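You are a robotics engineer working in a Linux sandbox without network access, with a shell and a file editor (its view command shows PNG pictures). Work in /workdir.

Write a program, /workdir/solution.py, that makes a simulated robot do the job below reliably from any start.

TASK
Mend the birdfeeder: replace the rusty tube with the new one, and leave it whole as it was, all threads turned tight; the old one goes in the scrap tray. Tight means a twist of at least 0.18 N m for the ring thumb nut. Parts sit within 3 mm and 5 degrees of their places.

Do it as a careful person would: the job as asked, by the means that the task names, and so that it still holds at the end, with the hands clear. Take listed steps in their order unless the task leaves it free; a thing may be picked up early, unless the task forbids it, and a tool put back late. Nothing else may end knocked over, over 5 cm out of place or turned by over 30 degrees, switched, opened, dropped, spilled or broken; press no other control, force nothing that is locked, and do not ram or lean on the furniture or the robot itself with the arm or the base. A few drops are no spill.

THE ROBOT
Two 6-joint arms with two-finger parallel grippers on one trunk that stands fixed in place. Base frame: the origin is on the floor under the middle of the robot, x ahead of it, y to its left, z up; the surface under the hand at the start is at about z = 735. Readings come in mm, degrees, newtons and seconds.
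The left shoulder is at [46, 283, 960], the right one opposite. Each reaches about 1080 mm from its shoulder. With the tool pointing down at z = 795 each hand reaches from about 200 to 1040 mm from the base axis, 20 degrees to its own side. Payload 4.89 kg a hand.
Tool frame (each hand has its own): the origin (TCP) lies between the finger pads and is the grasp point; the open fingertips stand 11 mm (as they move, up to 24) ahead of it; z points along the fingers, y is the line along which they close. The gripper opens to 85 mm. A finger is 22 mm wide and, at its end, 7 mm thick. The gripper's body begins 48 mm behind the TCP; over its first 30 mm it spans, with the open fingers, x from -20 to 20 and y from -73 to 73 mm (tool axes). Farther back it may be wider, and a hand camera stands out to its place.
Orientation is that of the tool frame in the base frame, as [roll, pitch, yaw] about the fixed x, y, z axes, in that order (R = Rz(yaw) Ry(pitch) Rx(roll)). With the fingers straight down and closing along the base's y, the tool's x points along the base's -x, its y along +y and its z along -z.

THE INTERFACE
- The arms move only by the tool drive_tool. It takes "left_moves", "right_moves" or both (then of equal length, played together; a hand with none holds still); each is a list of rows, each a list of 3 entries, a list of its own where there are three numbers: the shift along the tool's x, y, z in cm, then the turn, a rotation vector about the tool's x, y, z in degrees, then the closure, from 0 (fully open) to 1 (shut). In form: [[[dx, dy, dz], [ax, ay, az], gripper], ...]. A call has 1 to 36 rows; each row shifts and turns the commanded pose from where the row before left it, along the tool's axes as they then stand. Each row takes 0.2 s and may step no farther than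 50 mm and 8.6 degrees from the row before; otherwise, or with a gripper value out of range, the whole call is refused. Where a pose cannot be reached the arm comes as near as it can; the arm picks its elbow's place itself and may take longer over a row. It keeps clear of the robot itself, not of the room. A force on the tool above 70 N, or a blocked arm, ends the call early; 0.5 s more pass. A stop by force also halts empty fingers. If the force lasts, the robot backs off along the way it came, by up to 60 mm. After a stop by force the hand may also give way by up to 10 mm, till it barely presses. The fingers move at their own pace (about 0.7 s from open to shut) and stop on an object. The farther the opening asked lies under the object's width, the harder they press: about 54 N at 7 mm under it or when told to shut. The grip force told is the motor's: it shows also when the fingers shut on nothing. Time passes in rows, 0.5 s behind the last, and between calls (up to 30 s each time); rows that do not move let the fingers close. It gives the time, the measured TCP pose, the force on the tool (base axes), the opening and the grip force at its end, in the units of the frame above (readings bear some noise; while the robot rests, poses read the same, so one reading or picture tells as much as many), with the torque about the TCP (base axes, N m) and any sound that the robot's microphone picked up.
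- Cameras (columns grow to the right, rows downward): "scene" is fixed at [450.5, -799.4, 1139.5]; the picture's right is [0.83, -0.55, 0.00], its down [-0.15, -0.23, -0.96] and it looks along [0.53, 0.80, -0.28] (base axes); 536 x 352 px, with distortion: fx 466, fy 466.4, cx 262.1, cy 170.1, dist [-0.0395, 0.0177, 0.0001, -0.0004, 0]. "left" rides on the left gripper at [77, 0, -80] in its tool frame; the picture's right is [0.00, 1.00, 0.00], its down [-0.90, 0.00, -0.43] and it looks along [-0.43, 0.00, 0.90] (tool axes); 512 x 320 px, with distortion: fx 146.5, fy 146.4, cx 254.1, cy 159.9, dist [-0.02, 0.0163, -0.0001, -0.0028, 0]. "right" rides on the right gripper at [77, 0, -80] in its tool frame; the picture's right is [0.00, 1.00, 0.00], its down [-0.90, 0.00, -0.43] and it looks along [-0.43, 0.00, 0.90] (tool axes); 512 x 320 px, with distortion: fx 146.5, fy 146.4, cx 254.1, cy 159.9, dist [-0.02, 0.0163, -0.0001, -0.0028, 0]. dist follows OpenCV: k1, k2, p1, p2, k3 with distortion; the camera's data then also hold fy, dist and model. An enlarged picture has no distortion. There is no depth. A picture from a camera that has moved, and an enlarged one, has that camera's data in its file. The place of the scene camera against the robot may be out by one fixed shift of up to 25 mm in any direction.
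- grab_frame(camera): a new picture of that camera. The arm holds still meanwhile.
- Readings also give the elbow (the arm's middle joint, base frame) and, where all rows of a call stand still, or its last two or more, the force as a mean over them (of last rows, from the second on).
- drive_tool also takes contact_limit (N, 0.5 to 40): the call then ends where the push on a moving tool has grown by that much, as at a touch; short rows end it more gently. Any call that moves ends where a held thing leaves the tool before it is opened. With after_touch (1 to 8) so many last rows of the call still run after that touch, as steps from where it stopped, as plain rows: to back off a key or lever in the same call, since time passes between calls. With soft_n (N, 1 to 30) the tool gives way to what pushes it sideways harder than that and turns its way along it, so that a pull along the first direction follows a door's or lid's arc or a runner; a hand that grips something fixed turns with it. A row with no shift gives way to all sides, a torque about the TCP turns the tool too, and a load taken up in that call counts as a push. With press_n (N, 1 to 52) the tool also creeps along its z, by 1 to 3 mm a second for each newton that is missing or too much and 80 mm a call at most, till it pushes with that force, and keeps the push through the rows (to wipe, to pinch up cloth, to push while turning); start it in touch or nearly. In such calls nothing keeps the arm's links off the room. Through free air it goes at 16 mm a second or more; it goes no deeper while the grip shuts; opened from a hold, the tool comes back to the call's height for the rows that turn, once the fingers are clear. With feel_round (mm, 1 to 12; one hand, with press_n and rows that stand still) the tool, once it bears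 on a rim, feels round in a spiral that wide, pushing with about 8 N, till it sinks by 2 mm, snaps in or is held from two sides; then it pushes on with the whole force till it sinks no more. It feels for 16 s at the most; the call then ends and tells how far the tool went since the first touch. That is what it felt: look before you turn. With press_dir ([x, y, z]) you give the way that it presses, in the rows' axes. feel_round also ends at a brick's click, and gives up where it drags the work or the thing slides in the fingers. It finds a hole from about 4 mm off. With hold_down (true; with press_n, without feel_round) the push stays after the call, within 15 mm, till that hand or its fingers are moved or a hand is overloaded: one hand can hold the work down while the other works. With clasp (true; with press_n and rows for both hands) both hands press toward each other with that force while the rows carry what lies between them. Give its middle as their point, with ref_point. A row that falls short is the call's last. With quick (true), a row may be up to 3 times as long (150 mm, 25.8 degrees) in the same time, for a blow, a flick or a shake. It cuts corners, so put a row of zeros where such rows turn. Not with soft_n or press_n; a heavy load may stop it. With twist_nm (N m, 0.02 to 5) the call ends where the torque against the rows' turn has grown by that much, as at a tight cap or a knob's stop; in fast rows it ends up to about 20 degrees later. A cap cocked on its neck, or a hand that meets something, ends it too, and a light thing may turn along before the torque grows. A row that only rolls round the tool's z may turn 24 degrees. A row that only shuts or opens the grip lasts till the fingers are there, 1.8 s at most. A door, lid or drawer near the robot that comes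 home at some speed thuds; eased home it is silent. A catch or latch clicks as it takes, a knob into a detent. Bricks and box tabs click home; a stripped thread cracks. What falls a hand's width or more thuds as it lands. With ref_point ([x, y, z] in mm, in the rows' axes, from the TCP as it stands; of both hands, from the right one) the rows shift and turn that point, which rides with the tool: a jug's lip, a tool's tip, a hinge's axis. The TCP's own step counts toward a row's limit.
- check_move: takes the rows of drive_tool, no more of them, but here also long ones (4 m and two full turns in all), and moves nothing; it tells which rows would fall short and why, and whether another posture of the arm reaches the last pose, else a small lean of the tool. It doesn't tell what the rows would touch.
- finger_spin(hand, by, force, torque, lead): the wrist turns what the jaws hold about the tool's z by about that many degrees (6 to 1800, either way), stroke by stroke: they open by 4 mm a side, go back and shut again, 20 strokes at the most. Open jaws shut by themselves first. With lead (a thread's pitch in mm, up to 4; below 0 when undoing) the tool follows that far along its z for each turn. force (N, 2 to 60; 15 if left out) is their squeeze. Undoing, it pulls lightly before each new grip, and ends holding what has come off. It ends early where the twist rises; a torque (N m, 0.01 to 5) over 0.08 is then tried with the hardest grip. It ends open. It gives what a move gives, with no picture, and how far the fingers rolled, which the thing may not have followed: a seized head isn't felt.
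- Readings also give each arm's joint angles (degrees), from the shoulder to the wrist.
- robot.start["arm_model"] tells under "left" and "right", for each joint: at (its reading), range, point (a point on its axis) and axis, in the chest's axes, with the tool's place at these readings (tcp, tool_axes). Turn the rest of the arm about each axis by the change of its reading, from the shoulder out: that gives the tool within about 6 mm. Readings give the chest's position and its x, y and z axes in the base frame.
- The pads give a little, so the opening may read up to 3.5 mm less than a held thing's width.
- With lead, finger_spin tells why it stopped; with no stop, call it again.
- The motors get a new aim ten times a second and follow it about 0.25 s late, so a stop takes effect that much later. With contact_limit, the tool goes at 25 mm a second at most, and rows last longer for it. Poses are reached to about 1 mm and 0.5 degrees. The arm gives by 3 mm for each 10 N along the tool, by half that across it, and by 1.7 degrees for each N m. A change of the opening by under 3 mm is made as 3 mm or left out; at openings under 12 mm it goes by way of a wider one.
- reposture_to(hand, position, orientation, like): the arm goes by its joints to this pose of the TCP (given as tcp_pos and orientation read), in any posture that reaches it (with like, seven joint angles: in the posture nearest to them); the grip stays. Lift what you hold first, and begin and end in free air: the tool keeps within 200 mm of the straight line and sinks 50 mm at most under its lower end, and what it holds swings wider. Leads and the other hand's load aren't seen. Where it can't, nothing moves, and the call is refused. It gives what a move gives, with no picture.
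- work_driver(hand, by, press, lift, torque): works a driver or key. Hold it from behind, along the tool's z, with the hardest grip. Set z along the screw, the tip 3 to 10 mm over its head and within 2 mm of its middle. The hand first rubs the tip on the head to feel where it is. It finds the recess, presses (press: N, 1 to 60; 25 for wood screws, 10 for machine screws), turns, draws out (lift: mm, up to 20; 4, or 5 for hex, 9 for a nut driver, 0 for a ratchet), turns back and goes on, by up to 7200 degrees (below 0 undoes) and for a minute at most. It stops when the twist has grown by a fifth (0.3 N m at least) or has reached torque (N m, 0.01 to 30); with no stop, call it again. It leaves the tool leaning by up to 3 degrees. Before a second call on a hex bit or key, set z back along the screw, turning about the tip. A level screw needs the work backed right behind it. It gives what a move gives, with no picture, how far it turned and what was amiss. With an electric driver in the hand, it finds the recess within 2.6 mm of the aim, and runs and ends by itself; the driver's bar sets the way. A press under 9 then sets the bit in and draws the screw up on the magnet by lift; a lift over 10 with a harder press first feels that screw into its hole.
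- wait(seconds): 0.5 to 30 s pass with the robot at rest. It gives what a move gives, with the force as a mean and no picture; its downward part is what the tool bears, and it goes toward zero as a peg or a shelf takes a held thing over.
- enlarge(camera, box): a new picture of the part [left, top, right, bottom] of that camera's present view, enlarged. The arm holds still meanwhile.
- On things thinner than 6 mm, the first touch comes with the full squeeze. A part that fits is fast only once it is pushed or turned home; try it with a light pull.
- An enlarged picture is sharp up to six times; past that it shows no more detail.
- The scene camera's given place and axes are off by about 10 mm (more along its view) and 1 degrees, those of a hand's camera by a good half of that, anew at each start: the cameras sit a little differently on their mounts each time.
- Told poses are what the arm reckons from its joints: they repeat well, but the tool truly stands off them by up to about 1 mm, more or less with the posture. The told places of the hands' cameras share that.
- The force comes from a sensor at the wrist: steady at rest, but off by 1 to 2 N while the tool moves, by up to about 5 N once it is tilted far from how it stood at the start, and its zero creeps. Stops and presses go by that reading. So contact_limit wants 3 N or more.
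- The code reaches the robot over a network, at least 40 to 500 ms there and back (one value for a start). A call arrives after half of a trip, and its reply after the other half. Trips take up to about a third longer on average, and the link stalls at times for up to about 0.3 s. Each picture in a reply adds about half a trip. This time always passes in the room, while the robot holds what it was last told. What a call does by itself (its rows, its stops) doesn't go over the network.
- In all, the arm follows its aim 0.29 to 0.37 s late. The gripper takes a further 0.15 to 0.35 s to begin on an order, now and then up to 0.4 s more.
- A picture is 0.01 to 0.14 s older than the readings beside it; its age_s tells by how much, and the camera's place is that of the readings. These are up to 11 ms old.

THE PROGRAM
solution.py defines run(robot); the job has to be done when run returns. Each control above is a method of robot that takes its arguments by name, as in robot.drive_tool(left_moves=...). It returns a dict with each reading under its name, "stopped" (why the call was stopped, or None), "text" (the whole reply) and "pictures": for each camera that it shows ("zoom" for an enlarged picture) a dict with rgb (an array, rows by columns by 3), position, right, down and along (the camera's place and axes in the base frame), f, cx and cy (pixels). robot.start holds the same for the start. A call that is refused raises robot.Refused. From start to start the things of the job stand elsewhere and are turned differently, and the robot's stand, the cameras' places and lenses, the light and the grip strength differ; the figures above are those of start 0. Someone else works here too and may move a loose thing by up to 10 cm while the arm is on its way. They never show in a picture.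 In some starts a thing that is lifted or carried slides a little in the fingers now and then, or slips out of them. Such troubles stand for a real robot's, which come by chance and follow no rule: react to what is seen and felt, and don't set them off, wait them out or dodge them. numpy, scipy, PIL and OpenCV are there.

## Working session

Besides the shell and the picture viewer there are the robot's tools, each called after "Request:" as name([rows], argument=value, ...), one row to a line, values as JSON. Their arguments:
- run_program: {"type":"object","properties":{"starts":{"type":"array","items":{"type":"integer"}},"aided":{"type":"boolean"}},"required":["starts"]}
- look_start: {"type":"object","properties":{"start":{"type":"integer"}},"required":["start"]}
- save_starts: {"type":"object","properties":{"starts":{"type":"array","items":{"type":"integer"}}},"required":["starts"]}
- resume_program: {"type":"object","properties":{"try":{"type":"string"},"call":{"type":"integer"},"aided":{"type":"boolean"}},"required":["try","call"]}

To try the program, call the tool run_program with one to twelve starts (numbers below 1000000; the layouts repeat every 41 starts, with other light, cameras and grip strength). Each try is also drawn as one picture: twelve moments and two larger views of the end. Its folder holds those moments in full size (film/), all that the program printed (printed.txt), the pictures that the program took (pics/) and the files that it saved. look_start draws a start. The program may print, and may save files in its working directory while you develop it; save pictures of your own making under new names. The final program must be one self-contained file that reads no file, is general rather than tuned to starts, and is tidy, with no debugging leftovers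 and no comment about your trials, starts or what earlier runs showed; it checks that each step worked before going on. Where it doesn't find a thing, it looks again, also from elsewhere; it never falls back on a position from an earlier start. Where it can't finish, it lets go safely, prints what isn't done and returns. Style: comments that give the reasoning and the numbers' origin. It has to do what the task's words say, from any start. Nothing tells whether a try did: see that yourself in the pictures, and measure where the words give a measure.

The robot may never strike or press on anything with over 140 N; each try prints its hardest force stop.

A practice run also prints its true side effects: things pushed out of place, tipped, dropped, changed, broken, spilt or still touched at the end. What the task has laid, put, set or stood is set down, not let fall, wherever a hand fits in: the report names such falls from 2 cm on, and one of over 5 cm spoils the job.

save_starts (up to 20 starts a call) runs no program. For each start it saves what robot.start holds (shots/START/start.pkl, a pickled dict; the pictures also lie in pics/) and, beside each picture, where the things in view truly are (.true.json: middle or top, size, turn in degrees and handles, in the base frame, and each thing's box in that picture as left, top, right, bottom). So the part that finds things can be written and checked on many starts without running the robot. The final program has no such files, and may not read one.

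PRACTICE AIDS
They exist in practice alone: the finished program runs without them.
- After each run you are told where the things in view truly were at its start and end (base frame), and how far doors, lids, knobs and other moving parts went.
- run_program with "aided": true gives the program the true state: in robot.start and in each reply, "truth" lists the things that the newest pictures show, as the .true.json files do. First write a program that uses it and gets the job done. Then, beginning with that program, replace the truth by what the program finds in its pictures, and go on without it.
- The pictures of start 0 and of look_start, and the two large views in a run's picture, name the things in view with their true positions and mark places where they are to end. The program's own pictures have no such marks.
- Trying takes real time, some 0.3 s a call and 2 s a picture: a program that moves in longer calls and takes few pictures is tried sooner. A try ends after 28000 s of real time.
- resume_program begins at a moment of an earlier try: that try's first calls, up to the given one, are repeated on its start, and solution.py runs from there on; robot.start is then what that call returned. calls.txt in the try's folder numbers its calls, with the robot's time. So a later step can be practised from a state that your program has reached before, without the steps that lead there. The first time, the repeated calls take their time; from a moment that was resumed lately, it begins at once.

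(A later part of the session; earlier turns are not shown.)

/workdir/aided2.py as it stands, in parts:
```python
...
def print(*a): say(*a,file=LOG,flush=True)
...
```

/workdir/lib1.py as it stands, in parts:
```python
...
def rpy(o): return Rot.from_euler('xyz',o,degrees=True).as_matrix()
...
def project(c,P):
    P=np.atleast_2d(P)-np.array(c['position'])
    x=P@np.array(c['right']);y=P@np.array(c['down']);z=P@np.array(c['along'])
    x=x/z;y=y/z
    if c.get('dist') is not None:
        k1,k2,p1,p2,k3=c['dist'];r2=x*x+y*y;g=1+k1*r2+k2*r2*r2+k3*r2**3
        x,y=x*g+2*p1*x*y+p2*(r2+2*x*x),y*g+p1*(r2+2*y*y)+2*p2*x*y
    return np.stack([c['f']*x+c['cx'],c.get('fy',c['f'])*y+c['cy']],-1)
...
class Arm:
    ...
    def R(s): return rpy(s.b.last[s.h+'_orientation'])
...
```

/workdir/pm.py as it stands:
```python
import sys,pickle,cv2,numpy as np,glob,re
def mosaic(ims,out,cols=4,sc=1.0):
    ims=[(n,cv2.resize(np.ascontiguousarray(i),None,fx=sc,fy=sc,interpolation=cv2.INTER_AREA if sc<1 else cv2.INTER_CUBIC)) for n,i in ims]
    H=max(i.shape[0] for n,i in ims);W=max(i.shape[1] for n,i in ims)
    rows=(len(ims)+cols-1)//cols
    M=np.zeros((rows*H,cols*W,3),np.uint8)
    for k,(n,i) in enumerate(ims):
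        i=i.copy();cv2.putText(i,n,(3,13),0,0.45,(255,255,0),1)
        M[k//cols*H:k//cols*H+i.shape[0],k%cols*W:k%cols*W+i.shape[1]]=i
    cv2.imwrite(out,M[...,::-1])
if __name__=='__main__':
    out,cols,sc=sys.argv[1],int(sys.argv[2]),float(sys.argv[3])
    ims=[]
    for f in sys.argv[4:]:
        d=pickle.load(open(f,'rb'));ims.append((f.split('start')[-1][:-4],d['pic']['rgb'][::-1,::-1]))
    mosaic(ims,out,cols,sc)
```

Request:
run_program(starts=[2,4,5,6,7,8,9,10,12,13,14,15], aided=true)

```text
start 2: the program ran to its end; ended at 426 s after 265 calls; force stops 0; side effects: none; picture: runs/012_start2/film.png
truly, at the start (base frame, mm): new tube middle [860.0, 270.0, 771.0], turned -18.0 degrees; feeder roof middle [850.0, 100.0, 844.0], turned -90.0 degrees; spacer bead middle [850.0, 100.0, 866.0], turned -90.0 degrees; ring thumb nut middle [850.0, 100.0, 893.0], turned -90.0 degrees; rusty tube middle [850.0, 100.0, 782.0], turned -90.0 degrees; scrap top [875.0, -190.0, 739.0], turned -90.0 degrees
truly, at the end (base frame, mm): new tube middle [850.0, 99.0, 782.0], turned -29.0 degrees; feeder roof middle [850.0, 99.0, 844.0], turned -91.0 degrees; spacer bead middle [850.0, 100.0, 866.0], turned -93.0 degrees; ring thumb nut middle [850.0, 100.0, 893.0], turned -141.0 degrees; rusty tube middle [876.0, -188.0, 775.0], turned -90.0 degrees; scrap top [875.0, -190.0, 739.0], turned -90.0 degrees
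done

start 4: the program ran to its end; ended at 354 s after 265 calls; force stops 0; side effects: none; picture: runs/012_start4/film.png
truly, at the start (base frame, mm): new tube middle [738.0, 309.0, 771.0], turned -89.0 degrees; feeder roof middle [750.0, 100.0, 844.0], turned -90.0 degrees; spacer bead middle [750.0, 100.0, 866.0], turned -90.0 degrees; ring thumb nut middle [750.0, 100.0, 893.0], turned -90.0 degrees; rusty tube middle [750.0, 100.0, 782.0], turned -90.0 degrees; scrap top [775.0, -190.0, 739.0], turned -90.0 degrees; scrap tray middle [775.0, -190.0, 752.0], turned -90.0 degrees
truly, at the end (base frame, mm): new tube middle [750.0, 100.0, 782.0], turned -107.0 degrees; feeder roof middle [749.0, 100.0, 844.0], turned -91.0 degrees; spacer bead middle [750.0, 100.0, 866.0], turned -91.0 degrees; ring thumb nut middle [750.0, 100.0, 893.0], turned -142.0 degrees; rusty tube middle [776.0, -189.0, 775.0], turned -90.0 degrees; scrap top [775.0, -190.0, 739.0], turned -90.0 degrees
done

start 5: the program ran to its end; ended at 124 s after 104 calls; force stops 0; side effects: none; picture: runs/012_start5/film.png
truly, at the start (base frame, mm): new tube middle [727.0, 285.0, 771.0], turned -156.0 degrees; feeder roof middle [800.0, 150.0, 844.0], turned -90.0 degrees; spacer bead middle [800.0, 150.0, 866.0], turned -90.0 degrees; ring thumb nut middle [800.0, 150.0, 893.0], turned -90.0 degrees; rusty tube middle [800.0, 150.0, 782.0], turned -90.0 degrees; scrap top [825.0, -140.0, 739.0], turned -90.0 degrees; scrap tray middle [825.0, -140.0, 752.0], turned -90.0 degrees
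truly, at the end (base frame, mm): new tube middle [727.0, 285.0, 771.0], turned -156.0 degrees; brass collar middle [576.0, 206.0, 744.0], turned -52.0 degrees; feeder roof middle [670.0, -50.0, 750.0], turned -90.0 degrees; spacer bead middle [690.0, 50.0, 742.0], turned -90.0 degrees; ring thumb nut middle [670.0, 110.0, 755.0], turned -100.0 degrees; rusty tube middle [800.0, 150.0, 782.0], turned -90.0 degrees; scrap top [825.0, -140.0, 739.0], turned -90.0 degrees; birdfeeder dish middle [800.0, 150.0, 809.0], turned -90.0 degrees; scrap tray middle [825.0, -140.0, 752.0], turned -90.0 degrees
LOST park_collar

start 6: the program ran to its end; ended at 231 s after 180 calls; force stops 0; side effects: none; picture: runs/012_start6/film.png
truly, at the start (base frame, mm): new tube middle [896.0, 153.0, 771.0], turned -147.0 degrees; feeder roof middle [800.0, 0.0, 844.0], turned -90.0 degrees; spacer bead middle [800.0, 0.0, 866.0], turned -90.0 degrees; ring thumb nut middle [800.0, 0.0, 893.0], turned -90.0 degrees; rusty tube middle [800.0, 0.0, 782.0], turned -90.0 degrees; scrap top [825.0, -290.0, 739.0], turned -90.0 degrees
truly, at the end (base frame, mm): new tube middle [800.0, -1.0, 782.0], turned -158.0 degrees; brass collar middle [799.0, 0.0, 820.0], turned -90.0 degrees; feeder roof middle [642.0, -116.0, 750.0], turned -92.0 degrees; spacer bead middle [669.0, 20.0, 742.0], turned -90.0 degrees; ring thumb nut middle [670.0, -41.0, 755.0], turned 110.0 degrees; rusty tube middle [825.0, -289.0, 775.0], turned -90.0 degrees; scrap top [825.0, -290.0, 739.0], turned -90.0 degrees; scrap tray middle [825.0, -290.0, 752.0], turned -90.0 degrees; birdfeeder dish middle [800.0, 0.0, 809.0], turned -90.0 degrees
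LOST regrip_roof

start 7: the program ran to its end; ended at 394 s after 273 calls; force stops 0; side effects: none; picture: runs/012_start7/film.png
truly, at the start (base frame, mm): new tube middle [833.0, 220.0, 771.0], turned 52.0 degrees; feeder roof middle [800.0, 50.0, 844.0], turned -90.0 degrees; spacer bead middle [800.0, 50.0, 866.0], turned -90.0 degrees; ring thumb nut middle [800.0, 50.0, 893.0], turned -90.0 degrees; rusty tube middle [800.0, 50.0, 782.0], turned -90.0 degrees; scrap top [825.0, -240.0, 739.0], turned -90.0 degrees; birdfeeder dish middle [800.0, 50.0, 809.0], turned -90.0 degrees
truly, at the end (base frame, mm): new tube middle [800.0, 50.0, 782.0], turned 39.0 degrees; feeder roof middle [800.0, 50.0, 844.0], turned -91.0 degrees; spacer bead middle [800.0, 50.0, 866.0], turned -93.0 degrees; ring thumb nut middle [800.0, 50.0, 893.0], turned 35.0 degrees; rusty tube middle [826.0, -239.0, 775.0], turned -90.0 degrees; scrap top [825.0, -240.0, 739.0], turned -90.0 degrees
done

start 8: the program ran to its end; ended at 258 s after 177 calls; force stops 0; side effects: none; picture: runs/012_start8/film.png
truly, at the start (base frame, mm): new tube middle [870.0, 153.0, 771.0], turned -167.0 degrees; feeder roof middle [850.0, 0.0, 844.0], turned -90.0 degrees; spacer bead middle [850.0, 0.0, 866.0], turned -90.0 degrees; ring thumb nut middle [850.0, 0.0, 893.0], turned -90.0 degrees; rusty tube middle [850.0, 0.0, 782.0], turned -90.0 degrees; scrap top [875.0, -290.0, 739.0], turned -90.0 degrees; scrap tray middle [875.0, -290.0, 752.0], turned -90.0 degrees; birdfeeder dish middle [850.0, 0.0, 809.0], turned -90.0 degrees
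truly, at the end (base frame, mm): new tube middle [850.0, -1.0, 782.0], turned -177.0 degrees; brass collar middle [849.0, 0.0, 820.0], turned -90.0 degrees; feeder roof middle [740.0, -161.0, 750.0], turned -86.0 degrees; spacer bead middle [720.0, 19.0, 742.0], turned -90.0 degrees; ring thumb nut middle [720.0, -40.0, 755.0], turned -71.0 degrees; rusty tube middle [875.0, -290.0, 775.0], turned -90.0 degrees; scrap top [875.0, -290.0, 739.0], turned -90.0 degrees; birdfeeder dish middle [850.0, 0.0, 809.0], turned -90.0 degrees; scrap tray middle [875.0, -290.0, 752.0], turned -90.0 degrees; leaflet middle [1221.0, 170.0, 868.0], turned -78.0 degrees
LOST over_roof

start 9: the program ran to its end; ended at 410 s after 265 calls; force stops 0; side effects: none; picture: runs/012_start9/film.png
truly, at the start (base frame, mm): new tube middle [752.0, 138.0, 771.0], turned 116.0 degrees; feeder roof middle [800.0, -50.0, 844.0], turned -90.0 degrees; spacer bead middle [800.0, -50.0, 866.0], turned -90.0 degrees; ring thumb nut middle [800.0, -50.0, 893.0], turned -90.0 degrees; rusty tube middle [800.0, -50.0, 782.0], turned -90.0 degrees; scrap top [825.0, -340.0, 739.0], turned -90.0 degrees; scrap tray middle [825.0, -340.0, 752.0], turned -90.0 degrees
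truly, at the end (base frame, mm): new tube middle [799.0, -51.0, 782.0], turned 104.0 degrees; feeder roof middle [800.0, -50.0, 844.0], turned -91.0 degrees; spacer bead middle [800.0, -51.0, 866.0], turned -97.0 degrees; ring thumb nut middle [800.0, -50.0, 893.0], turned -110.0 degrees; rusty tube middle [825.0, -339.0, 775.0], turned -90.0 degrees; scrap top [825.0, -340.0, 739.0], turned -90.0 degrees
done

start 10: the program ran to its end; ended at 196 s after 156 calls; force stops 0; side effects: none; picture: runs/012_start10/film.png
truly, at the start (base frame, mm): new tube middle [730.0, 125.0, 771.0], turned 136.0 degrees; feeder roof middle [800.0, -50.0, 844.0], turned -90.0 degrees; spacer bead middle [800.0, -50.0, 866.0], turned -90.0 degrees; ring thumb nut middle [800.0, -50.0, 893.0], turned -90.0 degrees; rusty tube middle [800.0, -50.0, 782.0], turned -90.0 degrees; scrap top [825.0, -340.0, 739.0], turned -90.0 degrees; scrap tray middle [825.0, -340.0, 752.0], turned -90.0 degrees
truly, at the end (base frame, mm): new tube middle [800.0, -51.0, 782.0], turned 125.0 degrees; brass collar middle [583.0, -3.0, 744.0], turned -112.0 degrees; feeder roof middle [690.0, -211.0, 750.0], turned -90.0 degrees; spacer bead middle [670.0, -31.0, 742.0], turned -90.0 degrees; ring thumb nut middle [671.0, -92.0, 755.0], turned -73.0 degrees; rusty tube middle [826.0, -340.0, 775.0], turned -90.0 degrees; scrap top [825.0, -340.0, 739.0], turned -90.0 degrees; birdfeeder dish middle [800.0, -50.0, 809.0], turned -90.0 degrees; scrap tray middle [825.0, -340.0, 752.0], turned -90.0 degrees
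LOST regrip_collar

start 12: the program ran to its end; ended at 230 s after 159 calls; force stops 0; side effects: none; picture: runs/012_start12/film.png
truly, at the start (base frame, mm): new tube middle [700.0, 249.0, 771.0], turned 111.0 degrees; feeder roof middle [750.0, 50.0, 844.0], turned -90.0 degrees; spacer bead middle [750.0, 50.0, 866.0], turned -90.0 degrees; ring thumb nut middle [750.0, 50.0, 893.0], turned -90.0 degrees; rusty tube middle [750.0, 50.0, 782.0], turned -90.0 degrees; scrap top [775.0, -240.0, 739.0], turned -90.0 degrees; scrap tray middle [775.0, -240.0, 752.0], turned -90.0 degrees
truly, at the end (base frame, mm): new tube middle [750.0, 50.0, 782.0], turned 96.0 degrees; brass collar middle [575.0, 147.0, 744.0], turned -91.0 degrees; feeder roof middle [640.0, -110.0, 750.0], turned -90.0 degrees; spacer bead middle [620.0, 69.0, 742.0], turned -91.0 degrees; ring thumb nut middle [621.0, 10.0, 755.0], turned -108.0 degrees; rusty tube middle [775.0, -238.0, 775.0], turned -90.0 degrees; scrap top [775.0, -240.0, 739.0], turned -90.0 degrees; birdfeeder dish middle [750.0, 50.0, 809.0], turned -90.0 degrees; scrap tray middle [775.0, -240.0, 752.0], turned -90.0 degrees; leaflet middle [1043.0, 358.0, 868.0], turned -71.0 degrees
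LOST over_collar

start 13: the program ran to its end; ended at 452 s after 273 calls; force stops 0; side effects: none; picture: runs/012_start13/film.png
truly, at the start (base frame, mm): new tube middle [764.0, 407.0, 771.0], turned 67.0 degrees; feeder roof middle [750.0, 150.0, 844.0], turned -90.0 degrees; spacer bead middle [750.0, 150.0, 866.0], turned -90.0 degrees; ring thumb nut middle [750.0, 150.0, 893.0], turned -90.0 degrees; rusty tube middle [750.0, 150.0, 782.0], turned -90.0 degrees; scrap top [775.0, -140.0, 739.0], turned -90.0 degrees; scrap tray middle [775.0, -140.0, 752.0], turned -90.0 degrees
truly, at the end (base frame, mm): new tube middle [749.0, 150.0, 782.0], turned 45.0 degrees; feeder roof middle [750.0, 150.0, 844.0], turned -92.0 degrees; spacer bead middle [750.0, 150.0, 866.0], turned -94.0 degrees; ring thumb nut middle [749.0, 150.0, 893.0], turned 40.0 degrees; rusty tube middle [776.0, -140.0, 775.0], turned -90.0 degrees; scrap top [775.0, -140.0, 739.0], turned -90.0 degrees
done

start 14: the program ran to its end; ended at 372 s after 265 calls; force stops 0; side effects: none; picture: runs/012_start14/film.png
truly, at the start (base frame, mm): new tube middle [780.0, 185.0, 771.0], turned 148.0 degrees; feeder roof middle [800.0, 0.0, 844.0], turned -90.0 degrees; spacer bead middle [800.0, 0.0, 866.0], turned -90.0 degrees; ring thumb nut middle [800.0, 0.0, 893.0], turned -90.0 degrees; rusty tube middle [800.0, 0.0, 782.0], turned -90.0 degrees; scrap top [825.0, -290.0, 739.0], turned -90.0 degrees; scrap tray middle [825.0, -290.0, 752.0], turned -90.0 degrees
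truly, at the end (base frame, mm): new tube middle [799.0, -1.0, 782.0], turned 135.0 degrees; feeder roof middle [800.0, -1.0, 844.0], turned -91.0 degrees; spacer bead middle [799.0, 0.0, 866.0], turned -92.0 degrees; ring thumb nut middle [800.0, 0.0, 893.0], turned -108.0 degrees; rusty tube middle [825.0, -290.0, 775.0], turned -90.0 degrees; scrap top [825.0, -290.0, 739.0], turned -90.0 degrees
done

start 15: the program ran to its end; ended at 370 s after 271 calls; force stops 0; side effects: none; picture: runs/012_start15/film.png
truly, at the start (base frame, mm): new tube middle [645.0, 168.0, 771.0], turned -14.0 degrees; feeder roof middle [750.0, 0.0, 844.0], turned -90.0 degrees; spacer bead middle [750.0, 0.0, 866.0], turned -90.0 degrees; ring thumb nut middle [750.0, 0.0, 893.0], turned -90.0 degrees; rusty tube middle [750.0, 0.0, 782.0], turned -90.0 degrees; scrap top [775.0, -290.0, 739.0], turned -90.0 degrees; scrap tray middle [775.0, -290.0, 752.0], turned -90.0 degrees
truly, at the end (base frame, mm): new tube middle [748.0, -3.0, 782.0], turned -29.0 degrees; feeder roof middle [748.0, -3.0, 844.0], turned -95.0 degrees; spacer bead middle [748.0, -3.0, 866.0], turned -92.0 degrees; ring thumb nut middle [748.0, -2.0, 893.0], turned 69.0 degrees; rusty tube middle [774.0, -290.0, 775.0], turned -87.0 degrees; scrap top [775.0, -290.0, 739.0], turned -90.0 degrees
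done
```

```bash
cd /workdir; for s in 5 6 8 10 12; do echo "== $s"; grep -E "MOVED" runs/012_start$s/log.txt; grep -vE "^\[|MOVED" runs/012_start$s/log.txt | tail -11 | cut -c1-200; done
```

```text
== 5
 112.1 l move     p [800.3 150.5 925. ] e [0.3 0.5 0. ] o [-179.9, 0.0, 169.7] F [0.2 0.1 0.3] M [-0.01  0.03  0.03] w 78.0 gf 0.0 j7 -0.1 
 113.5 l move     p [800.4 150.2 841.5] e [ 0.4  0.2 -0.5] o [179.9, 0.0, 169.8] F [0.  0.1 0.7] M [0.   0.02 0.03] w 78.0 gf 0.1 j7 0.0 
 115.5 l grip     p [800.3 150.2 841.5] e [ 0.3  0.2 -0.5] o [-180.0, 0.0, 169.8] F [-0.06  0.6   0.78] M [-0.11 -0.01  0.02] w 54.0 gf 40.1 j7 0.0 
   INHAND grip_collar [ 0.4  0.7 20.5] tilt 0 yaw -90.0 w 54.0
 117.4 l move     p [800.2 150.5 921. ] e [ 0.2  0.5 -1. ] o [179.9, -0.1, 169.8] F [ 0.8  0.1 -1.3] M [0.   0.12 0.02] w 54.0 gf 39.6 j7 0.0 
   INHAND lift_collar [ 0.2  0.4 24. ] tilt 0 yaw -89.0 w 54.0
 119.3 l move     p [590.2 151.1 921.5] e [0. 0. 0.] o [-179.7, 0.1, 169.8] F [ 0.9 -0.1 -0.3] M [0.02 0.15 0.01] w 41.6 gf 2.1 j7 3.5 stopped in row 6 (left hand): the held thing left the tool; the c
       ['heard: thud']
 120.7 l move     p [589.2 149.6 775.4] e [-0.8 -0.4 -0.6] o [-179.7, 0.0, 169.8] F [ 1.  -0.1 -0.1] M [0.03 0.14 0.01] w 0.0 gf 30.7 j7 3.7 
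   INHAND park_collar [23.  53.3 31.1] tilt 0 yaw -52.0 w 0.0
LOST park_collar
== 6
 218.0 r down     p [7.997e+02 4.000e-01 8.443e+02] e [0. 0. 0.] o [179.9, 0.3, -159.4] F [ 0.1 -0.1  1.5] M [-0.11 -0.08  0.02] w 54.8 gf 42.9 j7 -0.1 stopped in row 17 (right hand): the force on the
 219.5 r grip     p [798.9   1.  844.3] e [-0.8  0.6  0. ] o [179.9, 0.3, -159.4] F [-0.11 -0.28  0.62] M [0.06 0.   0.03] w 78.0 gf 0.1 j7 0.0 
 220.9 r move     p [7.995e+02 2.000e-01 9.248e+02] e [-0.5  0.2 -0.2] o [179.9, 0.3, -159.4] F [-0.2 -0.3  0. ] M [ 0.03 -0.04 -0.01] w 78.0 gf 0.1 j7 -0.1 
 221.9 r move     p [7.996e+02 3.000e-01 9.247e+02] e [-0.4  0.3 -0.3] o [179.9, 0.3, -159.4] F [-0.25 -0.16  0.24] M [ 0.    0.   -0.01] w 78.0 gf 0.0 j7 -0.1 
 223.6 r move     p [ 690.1 -159.9  925.3] e [0.1 0.1 0.3] o [179.9, 0.1, -159.3] F [-0.2  0.2  0.1] M [-0.04 -0.02  0.  ] w 44.7 gf 0.0 j7 -9.6 
 225.0 r move     p [ 690.1 -159.2  841.4] e [ 0.1  0.8 -0.1] o [180.0, -0.1, -159.3] F [-0.1  0.4  0. ] M [-0.07 -0.03  0.03] w 44.7 gf 0.1 j7 -9.5 
 226.0 r move     p [ 689.8 -159.5  816.4] e [-0.2  0.5 -0.1] o [180.0, -0.1, -159.4] F [-0.2 -0.2  0.5] M [ 0.01 -0.04  0.02] w 44.7 gf 0.0 j7 -9.5 
 226.9 r move     p [ 689.4 -159.7  776.9] e [-0.6  0.3  0.4] o [180.0, -0.1, -159.3] F [ 0.7 -0.1  0.1] M [0.01 0.11 0.01] w 44.7 gf 0.1 j7 -9.5 
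 228.5 r grip     p [ 689.3 -159.8  776.8] e [-0.7  0.2  0.3] o [180.0, -0.1, -159.3] F [ 0.55 -0.11 -0.01] M [0.02 0.11 0.01] w 0.0 gf 30.5 j7 -9.5 
   INHAND regrip_roof [28.7 57.7 26.9] tilt 0 yaw -92.0 w 0.0
LOST regrip_roof
== 8
 243.6 r move     p [ 739.4 -160.5  925. ] e [-0.6 -0.5  0. ] o [179.8, 8.2, -160.4] F [-0.3  0.1 -0.5] M [ 0.01 -0.02  0.  ] w 44.9 gf 0.1 j7 -9.8 
 245.1 r move     p [ 739.9 -160.4  840.9] e [-0.1 -0.4 -0.6] o [179.8, 8.0, -160.4] F [-0.5  0.1 -0.5] M [ 0.02 -0.05  0.02] w 44.9 gf 0.0 j7 -9.7 
 246.5 r move     p [ 740.4 -160.3  816.4] e [ 0.4 -0.3 -0.1] o [179.8, 8.1, -160.4] F [-0.6  0.  -0.1] M [ 0.02 -0.07  0.  ] w 44.9 gf 0.0 j7 -9.7 
 247.7 r move     p [ 739.6 -160.   775.9] e [-0.4  0.  -0.6] o [179.8, 8.0, -160.4] F [-0.9 -0.1 -0.6] M [ 0.03 -0.1   0.  ] w 44.9 gf 0.1 j7 -9.7 
 249.4 r grip     p [ 739.5 -160.   776. ] e [-0.5  0.  -0.5] o [179.8, 8.0, -160.4] F [-0.69 -0.26 -0.35] M [0.13 0.01 0.05] w 24.1 gf 55.7 j7 -9.7 
   INHAND regrip_roof [ 3.2 -0.3 25.8] tilt 0 yaw -90.0 w 24.1
 251.3 r move     p [ 740.  -160.4  932.6] e [0. 0. 0.] o [179.9, 8.0, -160.4] F [-0.4  0.  -0.8] M [ 0.02 -0.05  0.01] w 0.0 gf 42.2 j7 -9.7 stopped in row 4 (right hand): the held thing left the too
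       ['heard: thud']
 253.2 r move     p [8.493e+02 2.000e-01 9.328e+02] e [-0.7  0.2  0.3] o [179.9, 7.9, -160.4] F [-0.4  0.1 -0.3] M [ 0.02 -0.05  0.  ] w 0.0 gf 44.8 j7 -0.2 
   INHAND over_roof [ 180.7 -115.5  159.3] tilt 0 yaw -86.0 w 0.0
LOST over_roof
== 10
 179.7 l move     p [758.8 -33.6 866.4] e [-0.3 -0.6 -0.5] o [-179.9, 35.2, 156.3] F [-3.3  0.3 -2.9] M [-0.14 -0.59  0.11] w 85.1 gf 0.1 j7 0.0 
 180.9 l move     p [758.3 -33.4 929.7] e [-0.8 -0.4 -0.3] o [-179.9, 35.1, 156.3] F [-3.2  1.  -3.5] M [-0.24 -0.62  0.05] w 85.1 gf 0.1 j7 0.0 
 184.4 l move     p [ 429.9  369.2 1121.3] e [-0.1 -0.8  1.3] o [-179.8, 0.2, 179.9] F [ 0.  -0.6 -0.7] M [0.09 0.01 0.  ] w 85.1 gf 0.0 j7 -13.5 
 185.3 r move     p [ 428.7 -390.2 1119.1] e [-1.3 -0.2 -0.9] o [-179.9, 0.3, -180.0] F [ 0.44 -0.05  0.37] M [ 0.02  0.07 -0.01] w 85.1 gf 0.1 j7 -16.6 
 188.2 r move     p [590.5 -52.  924.8] e [-0.5 -1.  -0.2] o [-179.6, 0.2, -162.9] F [ 0.4 -0.1  0.7] M [ 0.    0.06 -0.02] w 78.4 gf 0.1 j7 5.9 
 189.5 r move     p [590.9 -52.  830.6] e [-0.1 -1.  -0.4] o [-179.7, 0.3, -162.9] F [ 0.5 -0.4  0.6] M [0.03 0.07 0.  ] w 78.4 gf 0.1 j7 5.8 
 190.5 r move     p [591.7 -51.6 806.2] e [ 0.7 -0.6  0.2] o [-179.7, 0.3, -162.9] F [0.5 0.1 0.4] M [-0.02  0.09 -0.01] w 78.4 gf 0.1 j7 5.8 
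 191.4 r move     p [591.3 -51.6 766.9] e [ 0.3 -0.6  0.9] o [-179.9, 0.3, -162.9] F [-1.2 -0.2  4.6] M [0.15 0.1  0.04] w 78.9 gf 1.8 j7 5.8 
 193.1 r grip     p [591.5 -52.3 765.5] e [0. 0. 0.] o [-179.9, 0.4, -162.7] F [-0.19  0.02  7.57] M [ 0.    0.05 -0.01] w 0.0 gf 35.1 j7 5.5 stopped in row 1 (right hand): the held thing left the too
   INHAND regrip_collar [-6.4 49.6 20.5] tilt 0 yaw -112.0 w 0.0
LOST regrip_collar
== 12
 215.1 l move     p [559.7 128.9 924.4] e [-0.3 -1.1 -0.6] o [179.9, 0.4, 161.8] F [ 0.7  0.4 -0.1] M [-0.03  0.09 -0.02] w 78.5 gf 0.2 j7 -1.4 
 216.6 l move     p [559.7 129.3 830.8] e [-0.3 -0.7 -0.2] o [179.8, 0.2, 161.7] F [ 0.2  0.2 -0.2] M [-0.03  0.01  0.03] w 78.5 gf 0.2 j7 -1.4 
 218.1 l move     p [560.4 129.4 806. ] e [ 0.4 -0.6  0. ] o [179.8, 0.3, 161.7] F [-0.3  0.3  0. ] M [-0.03 -0.03  0.02] w 78.5 gf 0.3 j7 -1.5 
 219.2 l move     p [560.2 129.3 765.6] e [ 0.2 -0.7 -0.4] o [179.9, 0.2, 161.7] F [ 0.4  0.  -0.1] M [-0.01  0.05  0.  ] w 78.5 gf 0.0 j7 -1.4 
 221.5 l grip     p [560.2 129.6 765.7] e [ 0.2 -0.4 -0.3] o [179.8, 0.3, 161.7] F [0.34 0.27 0.26] M [-0.04  0.05  0.01] w 54.8 gf 49.7 j7 -1.5 
   INHAND regrip_collar [ 0.4  0.2 20.7] tilt 0 yaw -90.0 w 54.8
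 223.6 l move     p [559.3 129.  922. ] e [0. 0. 0.] o [179.7, 0.1, 161.7] F [ 0.4  0.  -0.6] M [-0.01  0.04 -0.01] w 43.9 gf 0.1 j7 -1.3 stopped in row 4 (left hand): the held thing left the tool; th
       ['heard: thud']
 225.7 l move     p [749.7  50.  921.6] e [-0.3  0.  -0.4] o [179.7, 0.0, 161.7] F [ 0.3 -0.2  0.3] M [0.02 0.04 0.  ] w 0.0 gf 35.3 j7 0.2 
   INHAND over_collar [205.2  15.5 176.7] tilt 0 yaw -90.0 w 0.0
LOST over_collar
```

```bash
cd /workdir; python - <<'E'
import re,glob,numpy as np
for s in (2,4,5,6,7,8,9,10,12,13,14,15):
    prev=None;out=[]
    for l in open(f'runs/012_start{s}/log.txt'):
        if 'MOVED' in l and s not in(5,6,8,10,12): out.append(l.strip()[:110])
        m=re.search(r'INHAND (\w+) \[(.*)\] tilt (\S+) yaw (\S+) w (\S+)',l)
        if not m: continue
        v=np.array(m[2].split(),float);k=m[1].split('_')
        if prev and prev[0]==k[1] and k[0] not in('regrip','grip') and (np.abs(v-prev[1]).max()>1.8 or abs(float(m[3])-prev[2])>1): out.append(f"{m[1]} {prev[1]}->{v} tilt {m[3]} w {m[5]}")
        prev=(k[1],v,float(m[3]))
    print(s,*out,sep='\n   ')
E
grep -A75 "over_nut" runs/012_start4/log.txt | grep -vE "grip|^ +\[" | cut -c1-190 | sed 's/ o \[[^]]*\]//' | tail -32
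```

```text
2
4
5
   lift_collar [ 0.4  0.7 20.5]->[ 0.2  0.4 24. ] tilt 0 w 54.0
   park_collar [ 0.2  0.4 24. ]->[23.  53.3 31.1] tilt 0 w 0.0
6
7
8
   over_roof [ 3.2 -0.3 25.8]->[ 180.7 -115.5  159.3] tilt 0 w 0.0
9
10
12
   over_collar [ 0.4  0.2 20.7]->[205.2  15.5 176.7] tilt 0 w 0.0
13
14
15
   MOVED new tube [751.0, 0.0, 782.0] [748.0, -3.0, 782.0] -29.0 0
   MOVED feeder roof [751.0, 0.0, 844.0] [748.0, -3.0, 844.0] -94.0 0
   MOVED birdfeeder dish [751.0, 0.0, 809.0] [748.0, -2.0, 809.0] -94.0 0
 276.2 l roll     p [748.8 100.2 922.9] e [-1.1  0.5  0.9] F [-0.1  0.1 -0.2] M [-0.02 -0.02  0.02] w 40.0 gf 0.1 j7 89.9 
 280.7 l roll     p [749.9 100.1 921.9] e [0.  0.4 0.9] F [ 4.7 -0.9  0.3] M [-0.05 -0.16  0.03] w 6.0 gf 41.9 j7 -89.7 
 285.0 l roll     p [748.7  99.8 921.9] e [-1.2  0.1  0.9] F [ 0.2 -0.4  0.2] M [0.09 0.03 0.02] w 40.0 gf 0.1 j7 90.0 
 290.1 l roll     p [749.9 100.3 920.9] e [0.  0.6 0.9] F [ 3.9  0.  -0.2] M [-0.1  -0.21  0.03] w 6.0 gf 42.0 j7 -90.1 
 294.4 l roll     p [748.9  99.9 921. ] e [-1.   0.2  1. ] F [ 0.3 -0.2  0.1] M [0.02 0.04 0.02] w 40.0 gf 0.0 j7 89.9 
 298.3 l roll     p [749.9 100.2 919.7] e [0.  0.5 0.7] F [ 3.   1.2 -0.3] M [-0.07 -0.06  0.04] w 6.0 gf 41.6 j7 -89.9 
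 302.3 l roll     p [748.4  99.9 919.9] e [-1.5  0.2  0.9] F [ 0.2 -0.3  0.5] M [ 0.04  0.03 -0.01] w 40.0 gf 0.0 j7 90.0 
 306.6 l roll     p [749.8 100.1 919. ] e [-0.1  0.4  1. ] F [2.6 1.5 0. ] M [0.04 0.02 0.03] w 6.0 gf 41.8 j7 -90.2 
 310.5 l roll     p [748.4 100.1 919.6] e [-1.5  0.4  1.6] F [-0.1 -0.2 -0.1] M [ 0.01 -0.02  0.  ] w 40.0 gf 0.1 j7 90.1 
 316.2 l roll     p [749.6 100.1 918.7] e [-0.3  0.4  1.7] F [ 5.1 -0.6  1.6] M [0.02 0.01 0.01] w 6.0 gf 41.9 j7 -90.2 
 320.5 l roll     p [748.8  99.9 918.2] e [-1.1  0.2  1.2] F [ 0.1 -0.3 -0.3] M [0.05 0.01 0.01] w 40.0 gf 0.1 j7 89.9 
 326.2 l roll     p [749.7 100.3 916.9] e [-0.2  0.6  0.9] F [2.3 1.4 2.1] M [0.08 0.03 0.04] w 6.0 gf 41.5 j7 -90.1 
 329.9 l roll     p [748.7  99.6 916.6] e [-1.2 -0.1  0.6] F [-0.1 -0.3 -0.2] M [ 0.06 -0.01  0.  ] w 40.0 gf 0.1 j7 90.1 
 333.1 l roll     p [749.2  99.5 916.4] e [0. 0. 0.] F [ 0.1  0.3 -0.4] M [-0.03 -0.09 -0.17] w 6.0 gf 41.2 j7 65.3 stopped in row 4 (left hand): the torque grew by t
 334.4 l move     p [749.2  99.5 916.4] e [0. 0. 0.] F [ 0.15 -0.55  0.03] M [ 0.03 -0.04 -0.07] w 6.0 gf 42.7 j7 66.3 
   DISH snug [('ring thumb nut', [750.0, 100.0, 893.0], -129.0, 0), ('birdfeeder dish', [750.0, 100.0, 809.0], -90.0, 0), ('bird peanuts carton', [1195.0, -300.0, 820.0], -98.0, 0)]
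 335.5 l roll     p [749.2  99.5 916.4] e [0. 0. 0.] F [-0.3 -0.5  0.1] M [ 0.12 -0.06  0.22] w 6.0 gf 42.0 j7 63.7 
 336.8 l move     p [749.2  99.5 916.4] e [0. 0. 0.] F [ 0.1  -0.23  0.4 ] M [-0.01  0.16  0.08] w 6.0 gf 41.7 j7 63.4 
 337.8 l roll     p [749.2  99.5 916.4] e [0. 0. 0.] F [-1.4 -0.7  0.7] M [ 0.25 -0.19  0.21] w 6.0 gf 41.5 j7 60.8 
 339.1 l move     p [749.2  99.5 916.4] e [0. 0. 0.] F [ 0.16 -0.23  0.55] M [ 0.2  -0.17  0.18] w 6.0 gf 42.3 j7 60.6 
 340.1 l roll     p [749.2  99.5 916.4] e [0. 0. 0.] F [ 1.   0.3 -0.3] M [ 0.02 -0.05  0.42] w 6.0 gf 42.3 j7 57.9 
 341.4 l move     p [749.2  99.5 916.4] e [0. 0. 0.] F [-0.12 -0.3   0.42] M [-0.09  0.08  0.33] w 6.0 gf 42.1 j7 57.6 
 342.4 l roll     p [749.2  99.5 916.4] e [0. 0. 0.] F [ 1.  -0.3 -0.3] M [ 0.02 -0.04  0.52] w 6.0 gf 42.0 j7 55.0 
 343.8 l move     p [749.2  99.4 916.4] e [ 0.  -0.1  0. ] F [-0.23 -0.45  0.42] M [ 0.25 -0.11  0.24] w 6.0 gf 42.5 j7 54.7 
 344.7 l roll     p [749.2  99.4 916.3] e [ 0.  -0.1 -0.1] F [-0.4 -1.   0.3] M [-0.06  0.2   0.56] w 6.4 gf 42.0 j7 52.4 
 346.1 l move     p [749.2  99.4 916.3] e [ 0.  -0.1 -0.1] F [ 0.22 -0.44 -0.13] M [0.   0.11 0.36] w 6.4 gf 41.8 j7 52.0 
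   DISH tight [('ring thumb nut', [750.0, 100.0, 893.0], -142.0, 0), ('birdfeeder dish', [750.0, 100.0, 809.0], -90.0, 0), ('bird peanuts carton', [1195.0, -300.0, 820.0], -98.0, 0)]
 348.7 l move     p [749.2  99.5 941.2] e [ 0.   0.  -0.2] F [-0.3 -0.2 -0.5] M [ 0.05 -0.05 -0.02] w 44.9 gf 0.0 j7 51.3 
 350.2 l roll     p [749.2  99.4 941.5] e [ 0.  -0.1  0.1] F [-0.6 -0.3 -0.2] M [ 0.06 -0.09 -0.01] w 44.9 gf 0.1 j7 -0.1 
 351.1 l move     p [749.2  99.4 941.5] e [ 0.  -0.1  0.1] F [-0.27 -0.12 -0.08] M [ 0.   -0.04  0.  ] w 44.9 gf 0.0 j7 -0.1 
 354.4 l move     p [ 425.5  365.  1120. ] e [-4.5 -5.  -0. ] F [ 0.1 -0.9 -0.4] M [0.14 0.   0.02] w 84.9 gf 0.0 j7 -11.5 
DONE {'new tube': {'name': 'new tube', 'centre': [750.0, 100.0, 782.0], 'size': [54.0, 54.0, 72.0], 'yaw': -107.0, 'tilt': 0, 'foot_top_z': [746.0, 818.0]}, 'feeder roof': {'name': 'feeder r
```

```bash
cd /workdir; ls runs/012_start5/film | head -20 | tr '\n' ' '; python - <<'E'
import pickle,cv2,numpy as np
from lib1 import project,rpy
from pm import mosaic
ims=[]
for s in range(40):
    st=pickle.load(open(f'shots/{s}/start.pkl','rb'));c=st['pictures']['scene']
    for h in('left','right'):
        p=np.array(st[h+'_tcp_pos']);R=rpy(st[h+'_orientation']);P=p+R@[30,0,-90];u=project(c,P)[0];d=(P-c['position'])@c['along']
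        r=140*c['f']/d
        if d>0 and r*.7<u[0]<536-r*.7 and r*.5<u[1]<352-r*.7:
            M=np.array([[150/r,0,150-u[0]*150/r],[0,150/r,150-u[1]*150/r]]);im=cv2.warpAffine(c['rgb'],M,(300,300),flags=cv2.INTER_CUBIC)
            im=(255*(im/255.)**0.6).astype(np.uint8)
            for q in([0,0,0],[77,0,-80],[0,0,-48]):
                v=M@np.append(project(c,p+R@q)[0],1);cv2.circle(im,tuple(v.astype(int)),2,(255,0,0),-1)
            v=R.T@(P-c['position'])/d
            ims.append((d,f'{s}{h[0]} {np.round(v,1)}',im))
ims.sort(key=lambda x:x[0]);print(len(ims));mosaic([i[1:] for i in ims[:12]],'v/a.png',6,1)
E
```

```text
00_0s.png 01_11s.png 02_21s.png 03_32s.png 04_43s.png 05_56s.png 06_69s.png 07_82s.png 08_94s.png 09_107s.png 10_121s.png 11_124s.png 32
```

View /workdir/v/a.png

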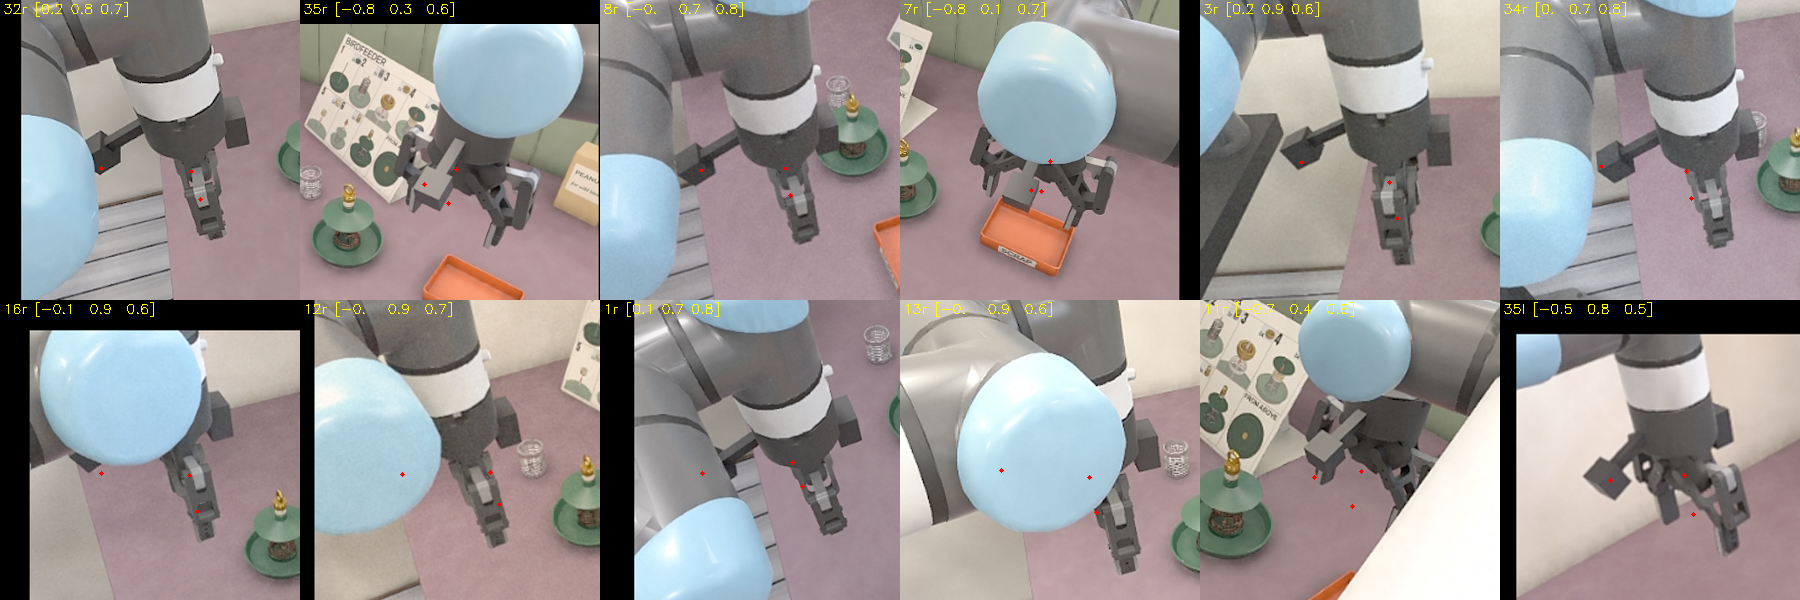

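```bash
cd /workdir; cat > ds.py <<'E'
import pickle,glob,numpy as np,cv2
def files(s,t): return sorted(glob.glob(f'runs/01[12]_start{s}/s*_{t}.pkl'))
def ld(s,t):
    f=files(s,t);return pickle.load(open(f[0],'rb')) if f else None
S1=(0,1,11,17,22,37);S2=(2,4,5,6,7,8,9,10,12,13,14,15)
E
cat > t.py <<'E'
from ds import *
from pm import mosaic
import sys
def table(d):
    x=d['pic']['rgb'].astype(np.float32)+4;u=np.log(x[...,0]/x[...,1]);v=np.log(x[...,2]/x[...,1])
    m=(u>0.1)&(u<0.45)&(v>-0.1)&(v<0.25)&(x.mean(-1)>50);return np.median(x[m],0),m.mean(),np.median(u[m]),np.median(v[m])
if len(sys.argv)<2:
  for s in S1+S2:
    o=[]
    for h in('right','left'):
        a=np.array([[*t[2:],t[0].mean()] for f in files(s,'*') for d in [pickle.load(open(f,'rb'))] if d['hand']==h for t in [table(d)] if t[1]>0.3])
        o.append(np.round([*np.median(a,0),*a.std(0)],3).tolist())
    print(s,o)
ims=[]
for s,t in((0,'surveyR'),(1,'call0'),(2,'pre_nut'),(4,'over_nut'),(7,'over_bead'),(9,'over_roof'),(13,'over_collar'),(14,'pre_old'),(15,'tray'),(17,'lift_new'),(22,'top_new'),(37,'set_new')):
    d=ld(s,t);tb=table(ld(s,'survey'+d['hand'][0].upper()))
    x=cv2.GaussianBlur(d['pic']['rgb'].astype(np.float32),(0,0),0.8)+4;u=np.log(x[...,0]/x[...,1])-tb[2];v=np.log(x[...,2]/x[...,1])-tb[3];b=x.mean(-1)/tb[0].mean()
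    c=np.zeros(x.shape,np.uint8)
    c[(u<-0.1)&(v>-0.16)]=(70,70,255);c[(u<-0.1)&(v>-0.16)&(b>0.9)]=(255,255,255)
    c[(u>-0.3)&(u<0.05)&(v<-0.16)]=(255,150,255)
    c[u<-0.36]=(0,200,0);c[(v<-0.55)&(u>-0.4)]=(255,230,0);c[(u>0.15)&(v>-0.7)&(v<-0.1)]=(150,60,0);c[u>0.6]=(255,0,0)
    c[(abs(u)<0.08)&(abs(v)<0.1)]=(110,90,100)
    ims+=[(f'{s}{t}',d['pic']['rgb'][::-1,::-1]),('',c[::-1,::-1])]
mosaic(ims,'v/a.png',6,0.6)
E
python t.py
```

```text
0 [[0.2540000081062317, 0.0, 113.33300018310547, 0.008999999612569809, 0.00800000037997961, 9.590999603271484], [0.2370000034570694, 0.007000000216066837, 122.33300018310547, 0.004999999888241291, 0.00800000037997961, 9.487000465393066]]
1 [[0.20600000023841858, 0.11299999803304672, 118.66699981689453, 0.007000000216066837, 0.0020000000949949026, 5.318999767303467], [0.20200000703334808, 0.09300000220537186, 115.33300018310547, 0.004000000189989805, 0.003000000026077032, 9.96500015258789]]
11 [[0.22499999403953552, 0.028999999165534973, 139.33299255371094, 0.007000000216066837, 0.004999999888241291, 5.739999771118164], [0.28200000524520874, 0.0, 126.66699981689453, 0.004999999888241291, 0.007000000216066837, 10.35200023651123]]
17 [[0.20900000631809235, 0.06700000166893005, 124.0, 0.006000000052154064, 0.003000000026077032, 4.8379998207092285], [0.23499999940395355, 0.039000000804662704, 106.33300018310547, 0.004000000189989805, 0.003000000026077032, 9.427000045776367]]
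22 [[0.16599999368190765, 0.07400000095367432, 123.33300018310547, 0.00800000037997961, 0.006000000052154064, 6.392000198364258], [0.20200000703334808, 0.0430000014603138, 136.08299255371094, 0.004000000189989805, 0.004000000189989805, 10.357000350952148]]
37 [[0.24799999594688416, 0.06700000166893005, 115.33300018310547, 0.004000000189989805, 0.003000000026077032, 7.427000045776367], [0.23800000548362732, 0.08100000023841858, 118.66699981689453, 0.006000000052154064, 0.004000000189989805, 10.541999816894531]]
2 [[0.22200000286102295, 0.05400000140070915, 127.33300018310547, 0.006000000052154064, 0.004000000189989805, 4.013999938964844], [0.24199999868869781, 0.06300000101327896, 118.0, 0.007000000216066837, 0.004000000189989805, 8.78499984741211]]
4 [[0.2409999966621399, 0.024000000208616257, 135.0, 0.004999999888241291, 0.003000000026077032, 1.6519999504089355], [0.21699999272823334, 0.03999999910593033, 131.0, 0.007000000216066837, 0.004999999888241291, 10.11299991607666]]
5 [[0.2160000056028366, 0.07000000029802322, 126.16699981689453, 0.003000000026077032, 0.004999999888241291, 0.8330000042915344], [0.2029999941587448, 0.06599999964237213, 116.83300018310547, 0.007000000216066837, 0.00800000037997961, 9.380000114440918]]
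6 [[0.2370000034570694, 0.0, 135.0, 0.004999999888241291, 0.004999999888241291, 10.394000053405762], [0.26100000739097595, -0.01899999938905239, 136.16700744628906, 0.004999999888241291, 0.004999999888241291, 11.66100025177002]]
7 [[0.24799999594688416, 0.05000000074505806, 132.0, 0.006000000052154064, 0.0020000000949949026, 7.952000141143799], [0.21199999749660492, 0.07800000160932541, 121.33300018310547, 0.006000000052154064, 0.004000000189989805, 8.90999984741211]]
8 [[0.22100000083446503, 0.09000000357627869, 123.33300018310547, 0.006000000052154064, 0.0020000000949949026, 8.782999992370605], [0.23199999332427979, 0.08399999886751175, 121.0, 0.003000000026077032, 0.004999999888241291, 9.821999549865723]]
9 [[0.2290000021457672, 0.007000000216066837, 132.0, 0.006000000052154064, 0.00800000037997961, 9.895000457763672], [0.2370000034570694, 0.0, 127.0, 0.004999999888241291, 0.004999999888241291, 10.85099983215332]]
10 [[0.2150000035762787, 0.035999998450279236, 131.33299255371094, 0.006000000052154064, 0.008999999612569809, 10.15999984741211], [0.296999990940094, -0.01600000075995922, 135.16700744628906, 0.004000000189989805, 0.004000000189989805, 10.16100025177002]]
12 [[0.25, 0.008999999612569809, 117.66699981689453, 0.003000000026077032, 0.004000000189989805, 8.029000282287598], [0.257999986410141, 0.008999999612569809, 119.33300018310547, 0.006000000052154064, 0.004000000189989805, 11.079999923706055]]
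13 [[0.2370000034570694, 0.02800000086426735, 145.66700744628906, 0.004999999888241291, 0.003000000026077032, 1.3559999465942383], [0.23800000548362732, 0.020999999716877937, 133.0, 0.007000000216066837, 0.003000000026077032, 12.53499984741211]]
14 [[0.21699999272823334, 0.09300000220537186, 110.66699981689453, 0.004999999888241291, 0.004000000189989805, 9.909000396728516], [0.2630000114440918, 0.04800000041723251, 124.0, 0.004999999888241291, 0.004999999888241291, 9.605999946594238]]
15 [[0.22300000488758087, 0.017999999225139618, 127.0, 0.006000000052154064, 0.004999999888241291, 9.355999946594238], [0.23399999737739563, 0.007000000216066837, 135.16700744628906, 0.004000000189989805, 0.004000000189989805, 9.545999526977539]]
```

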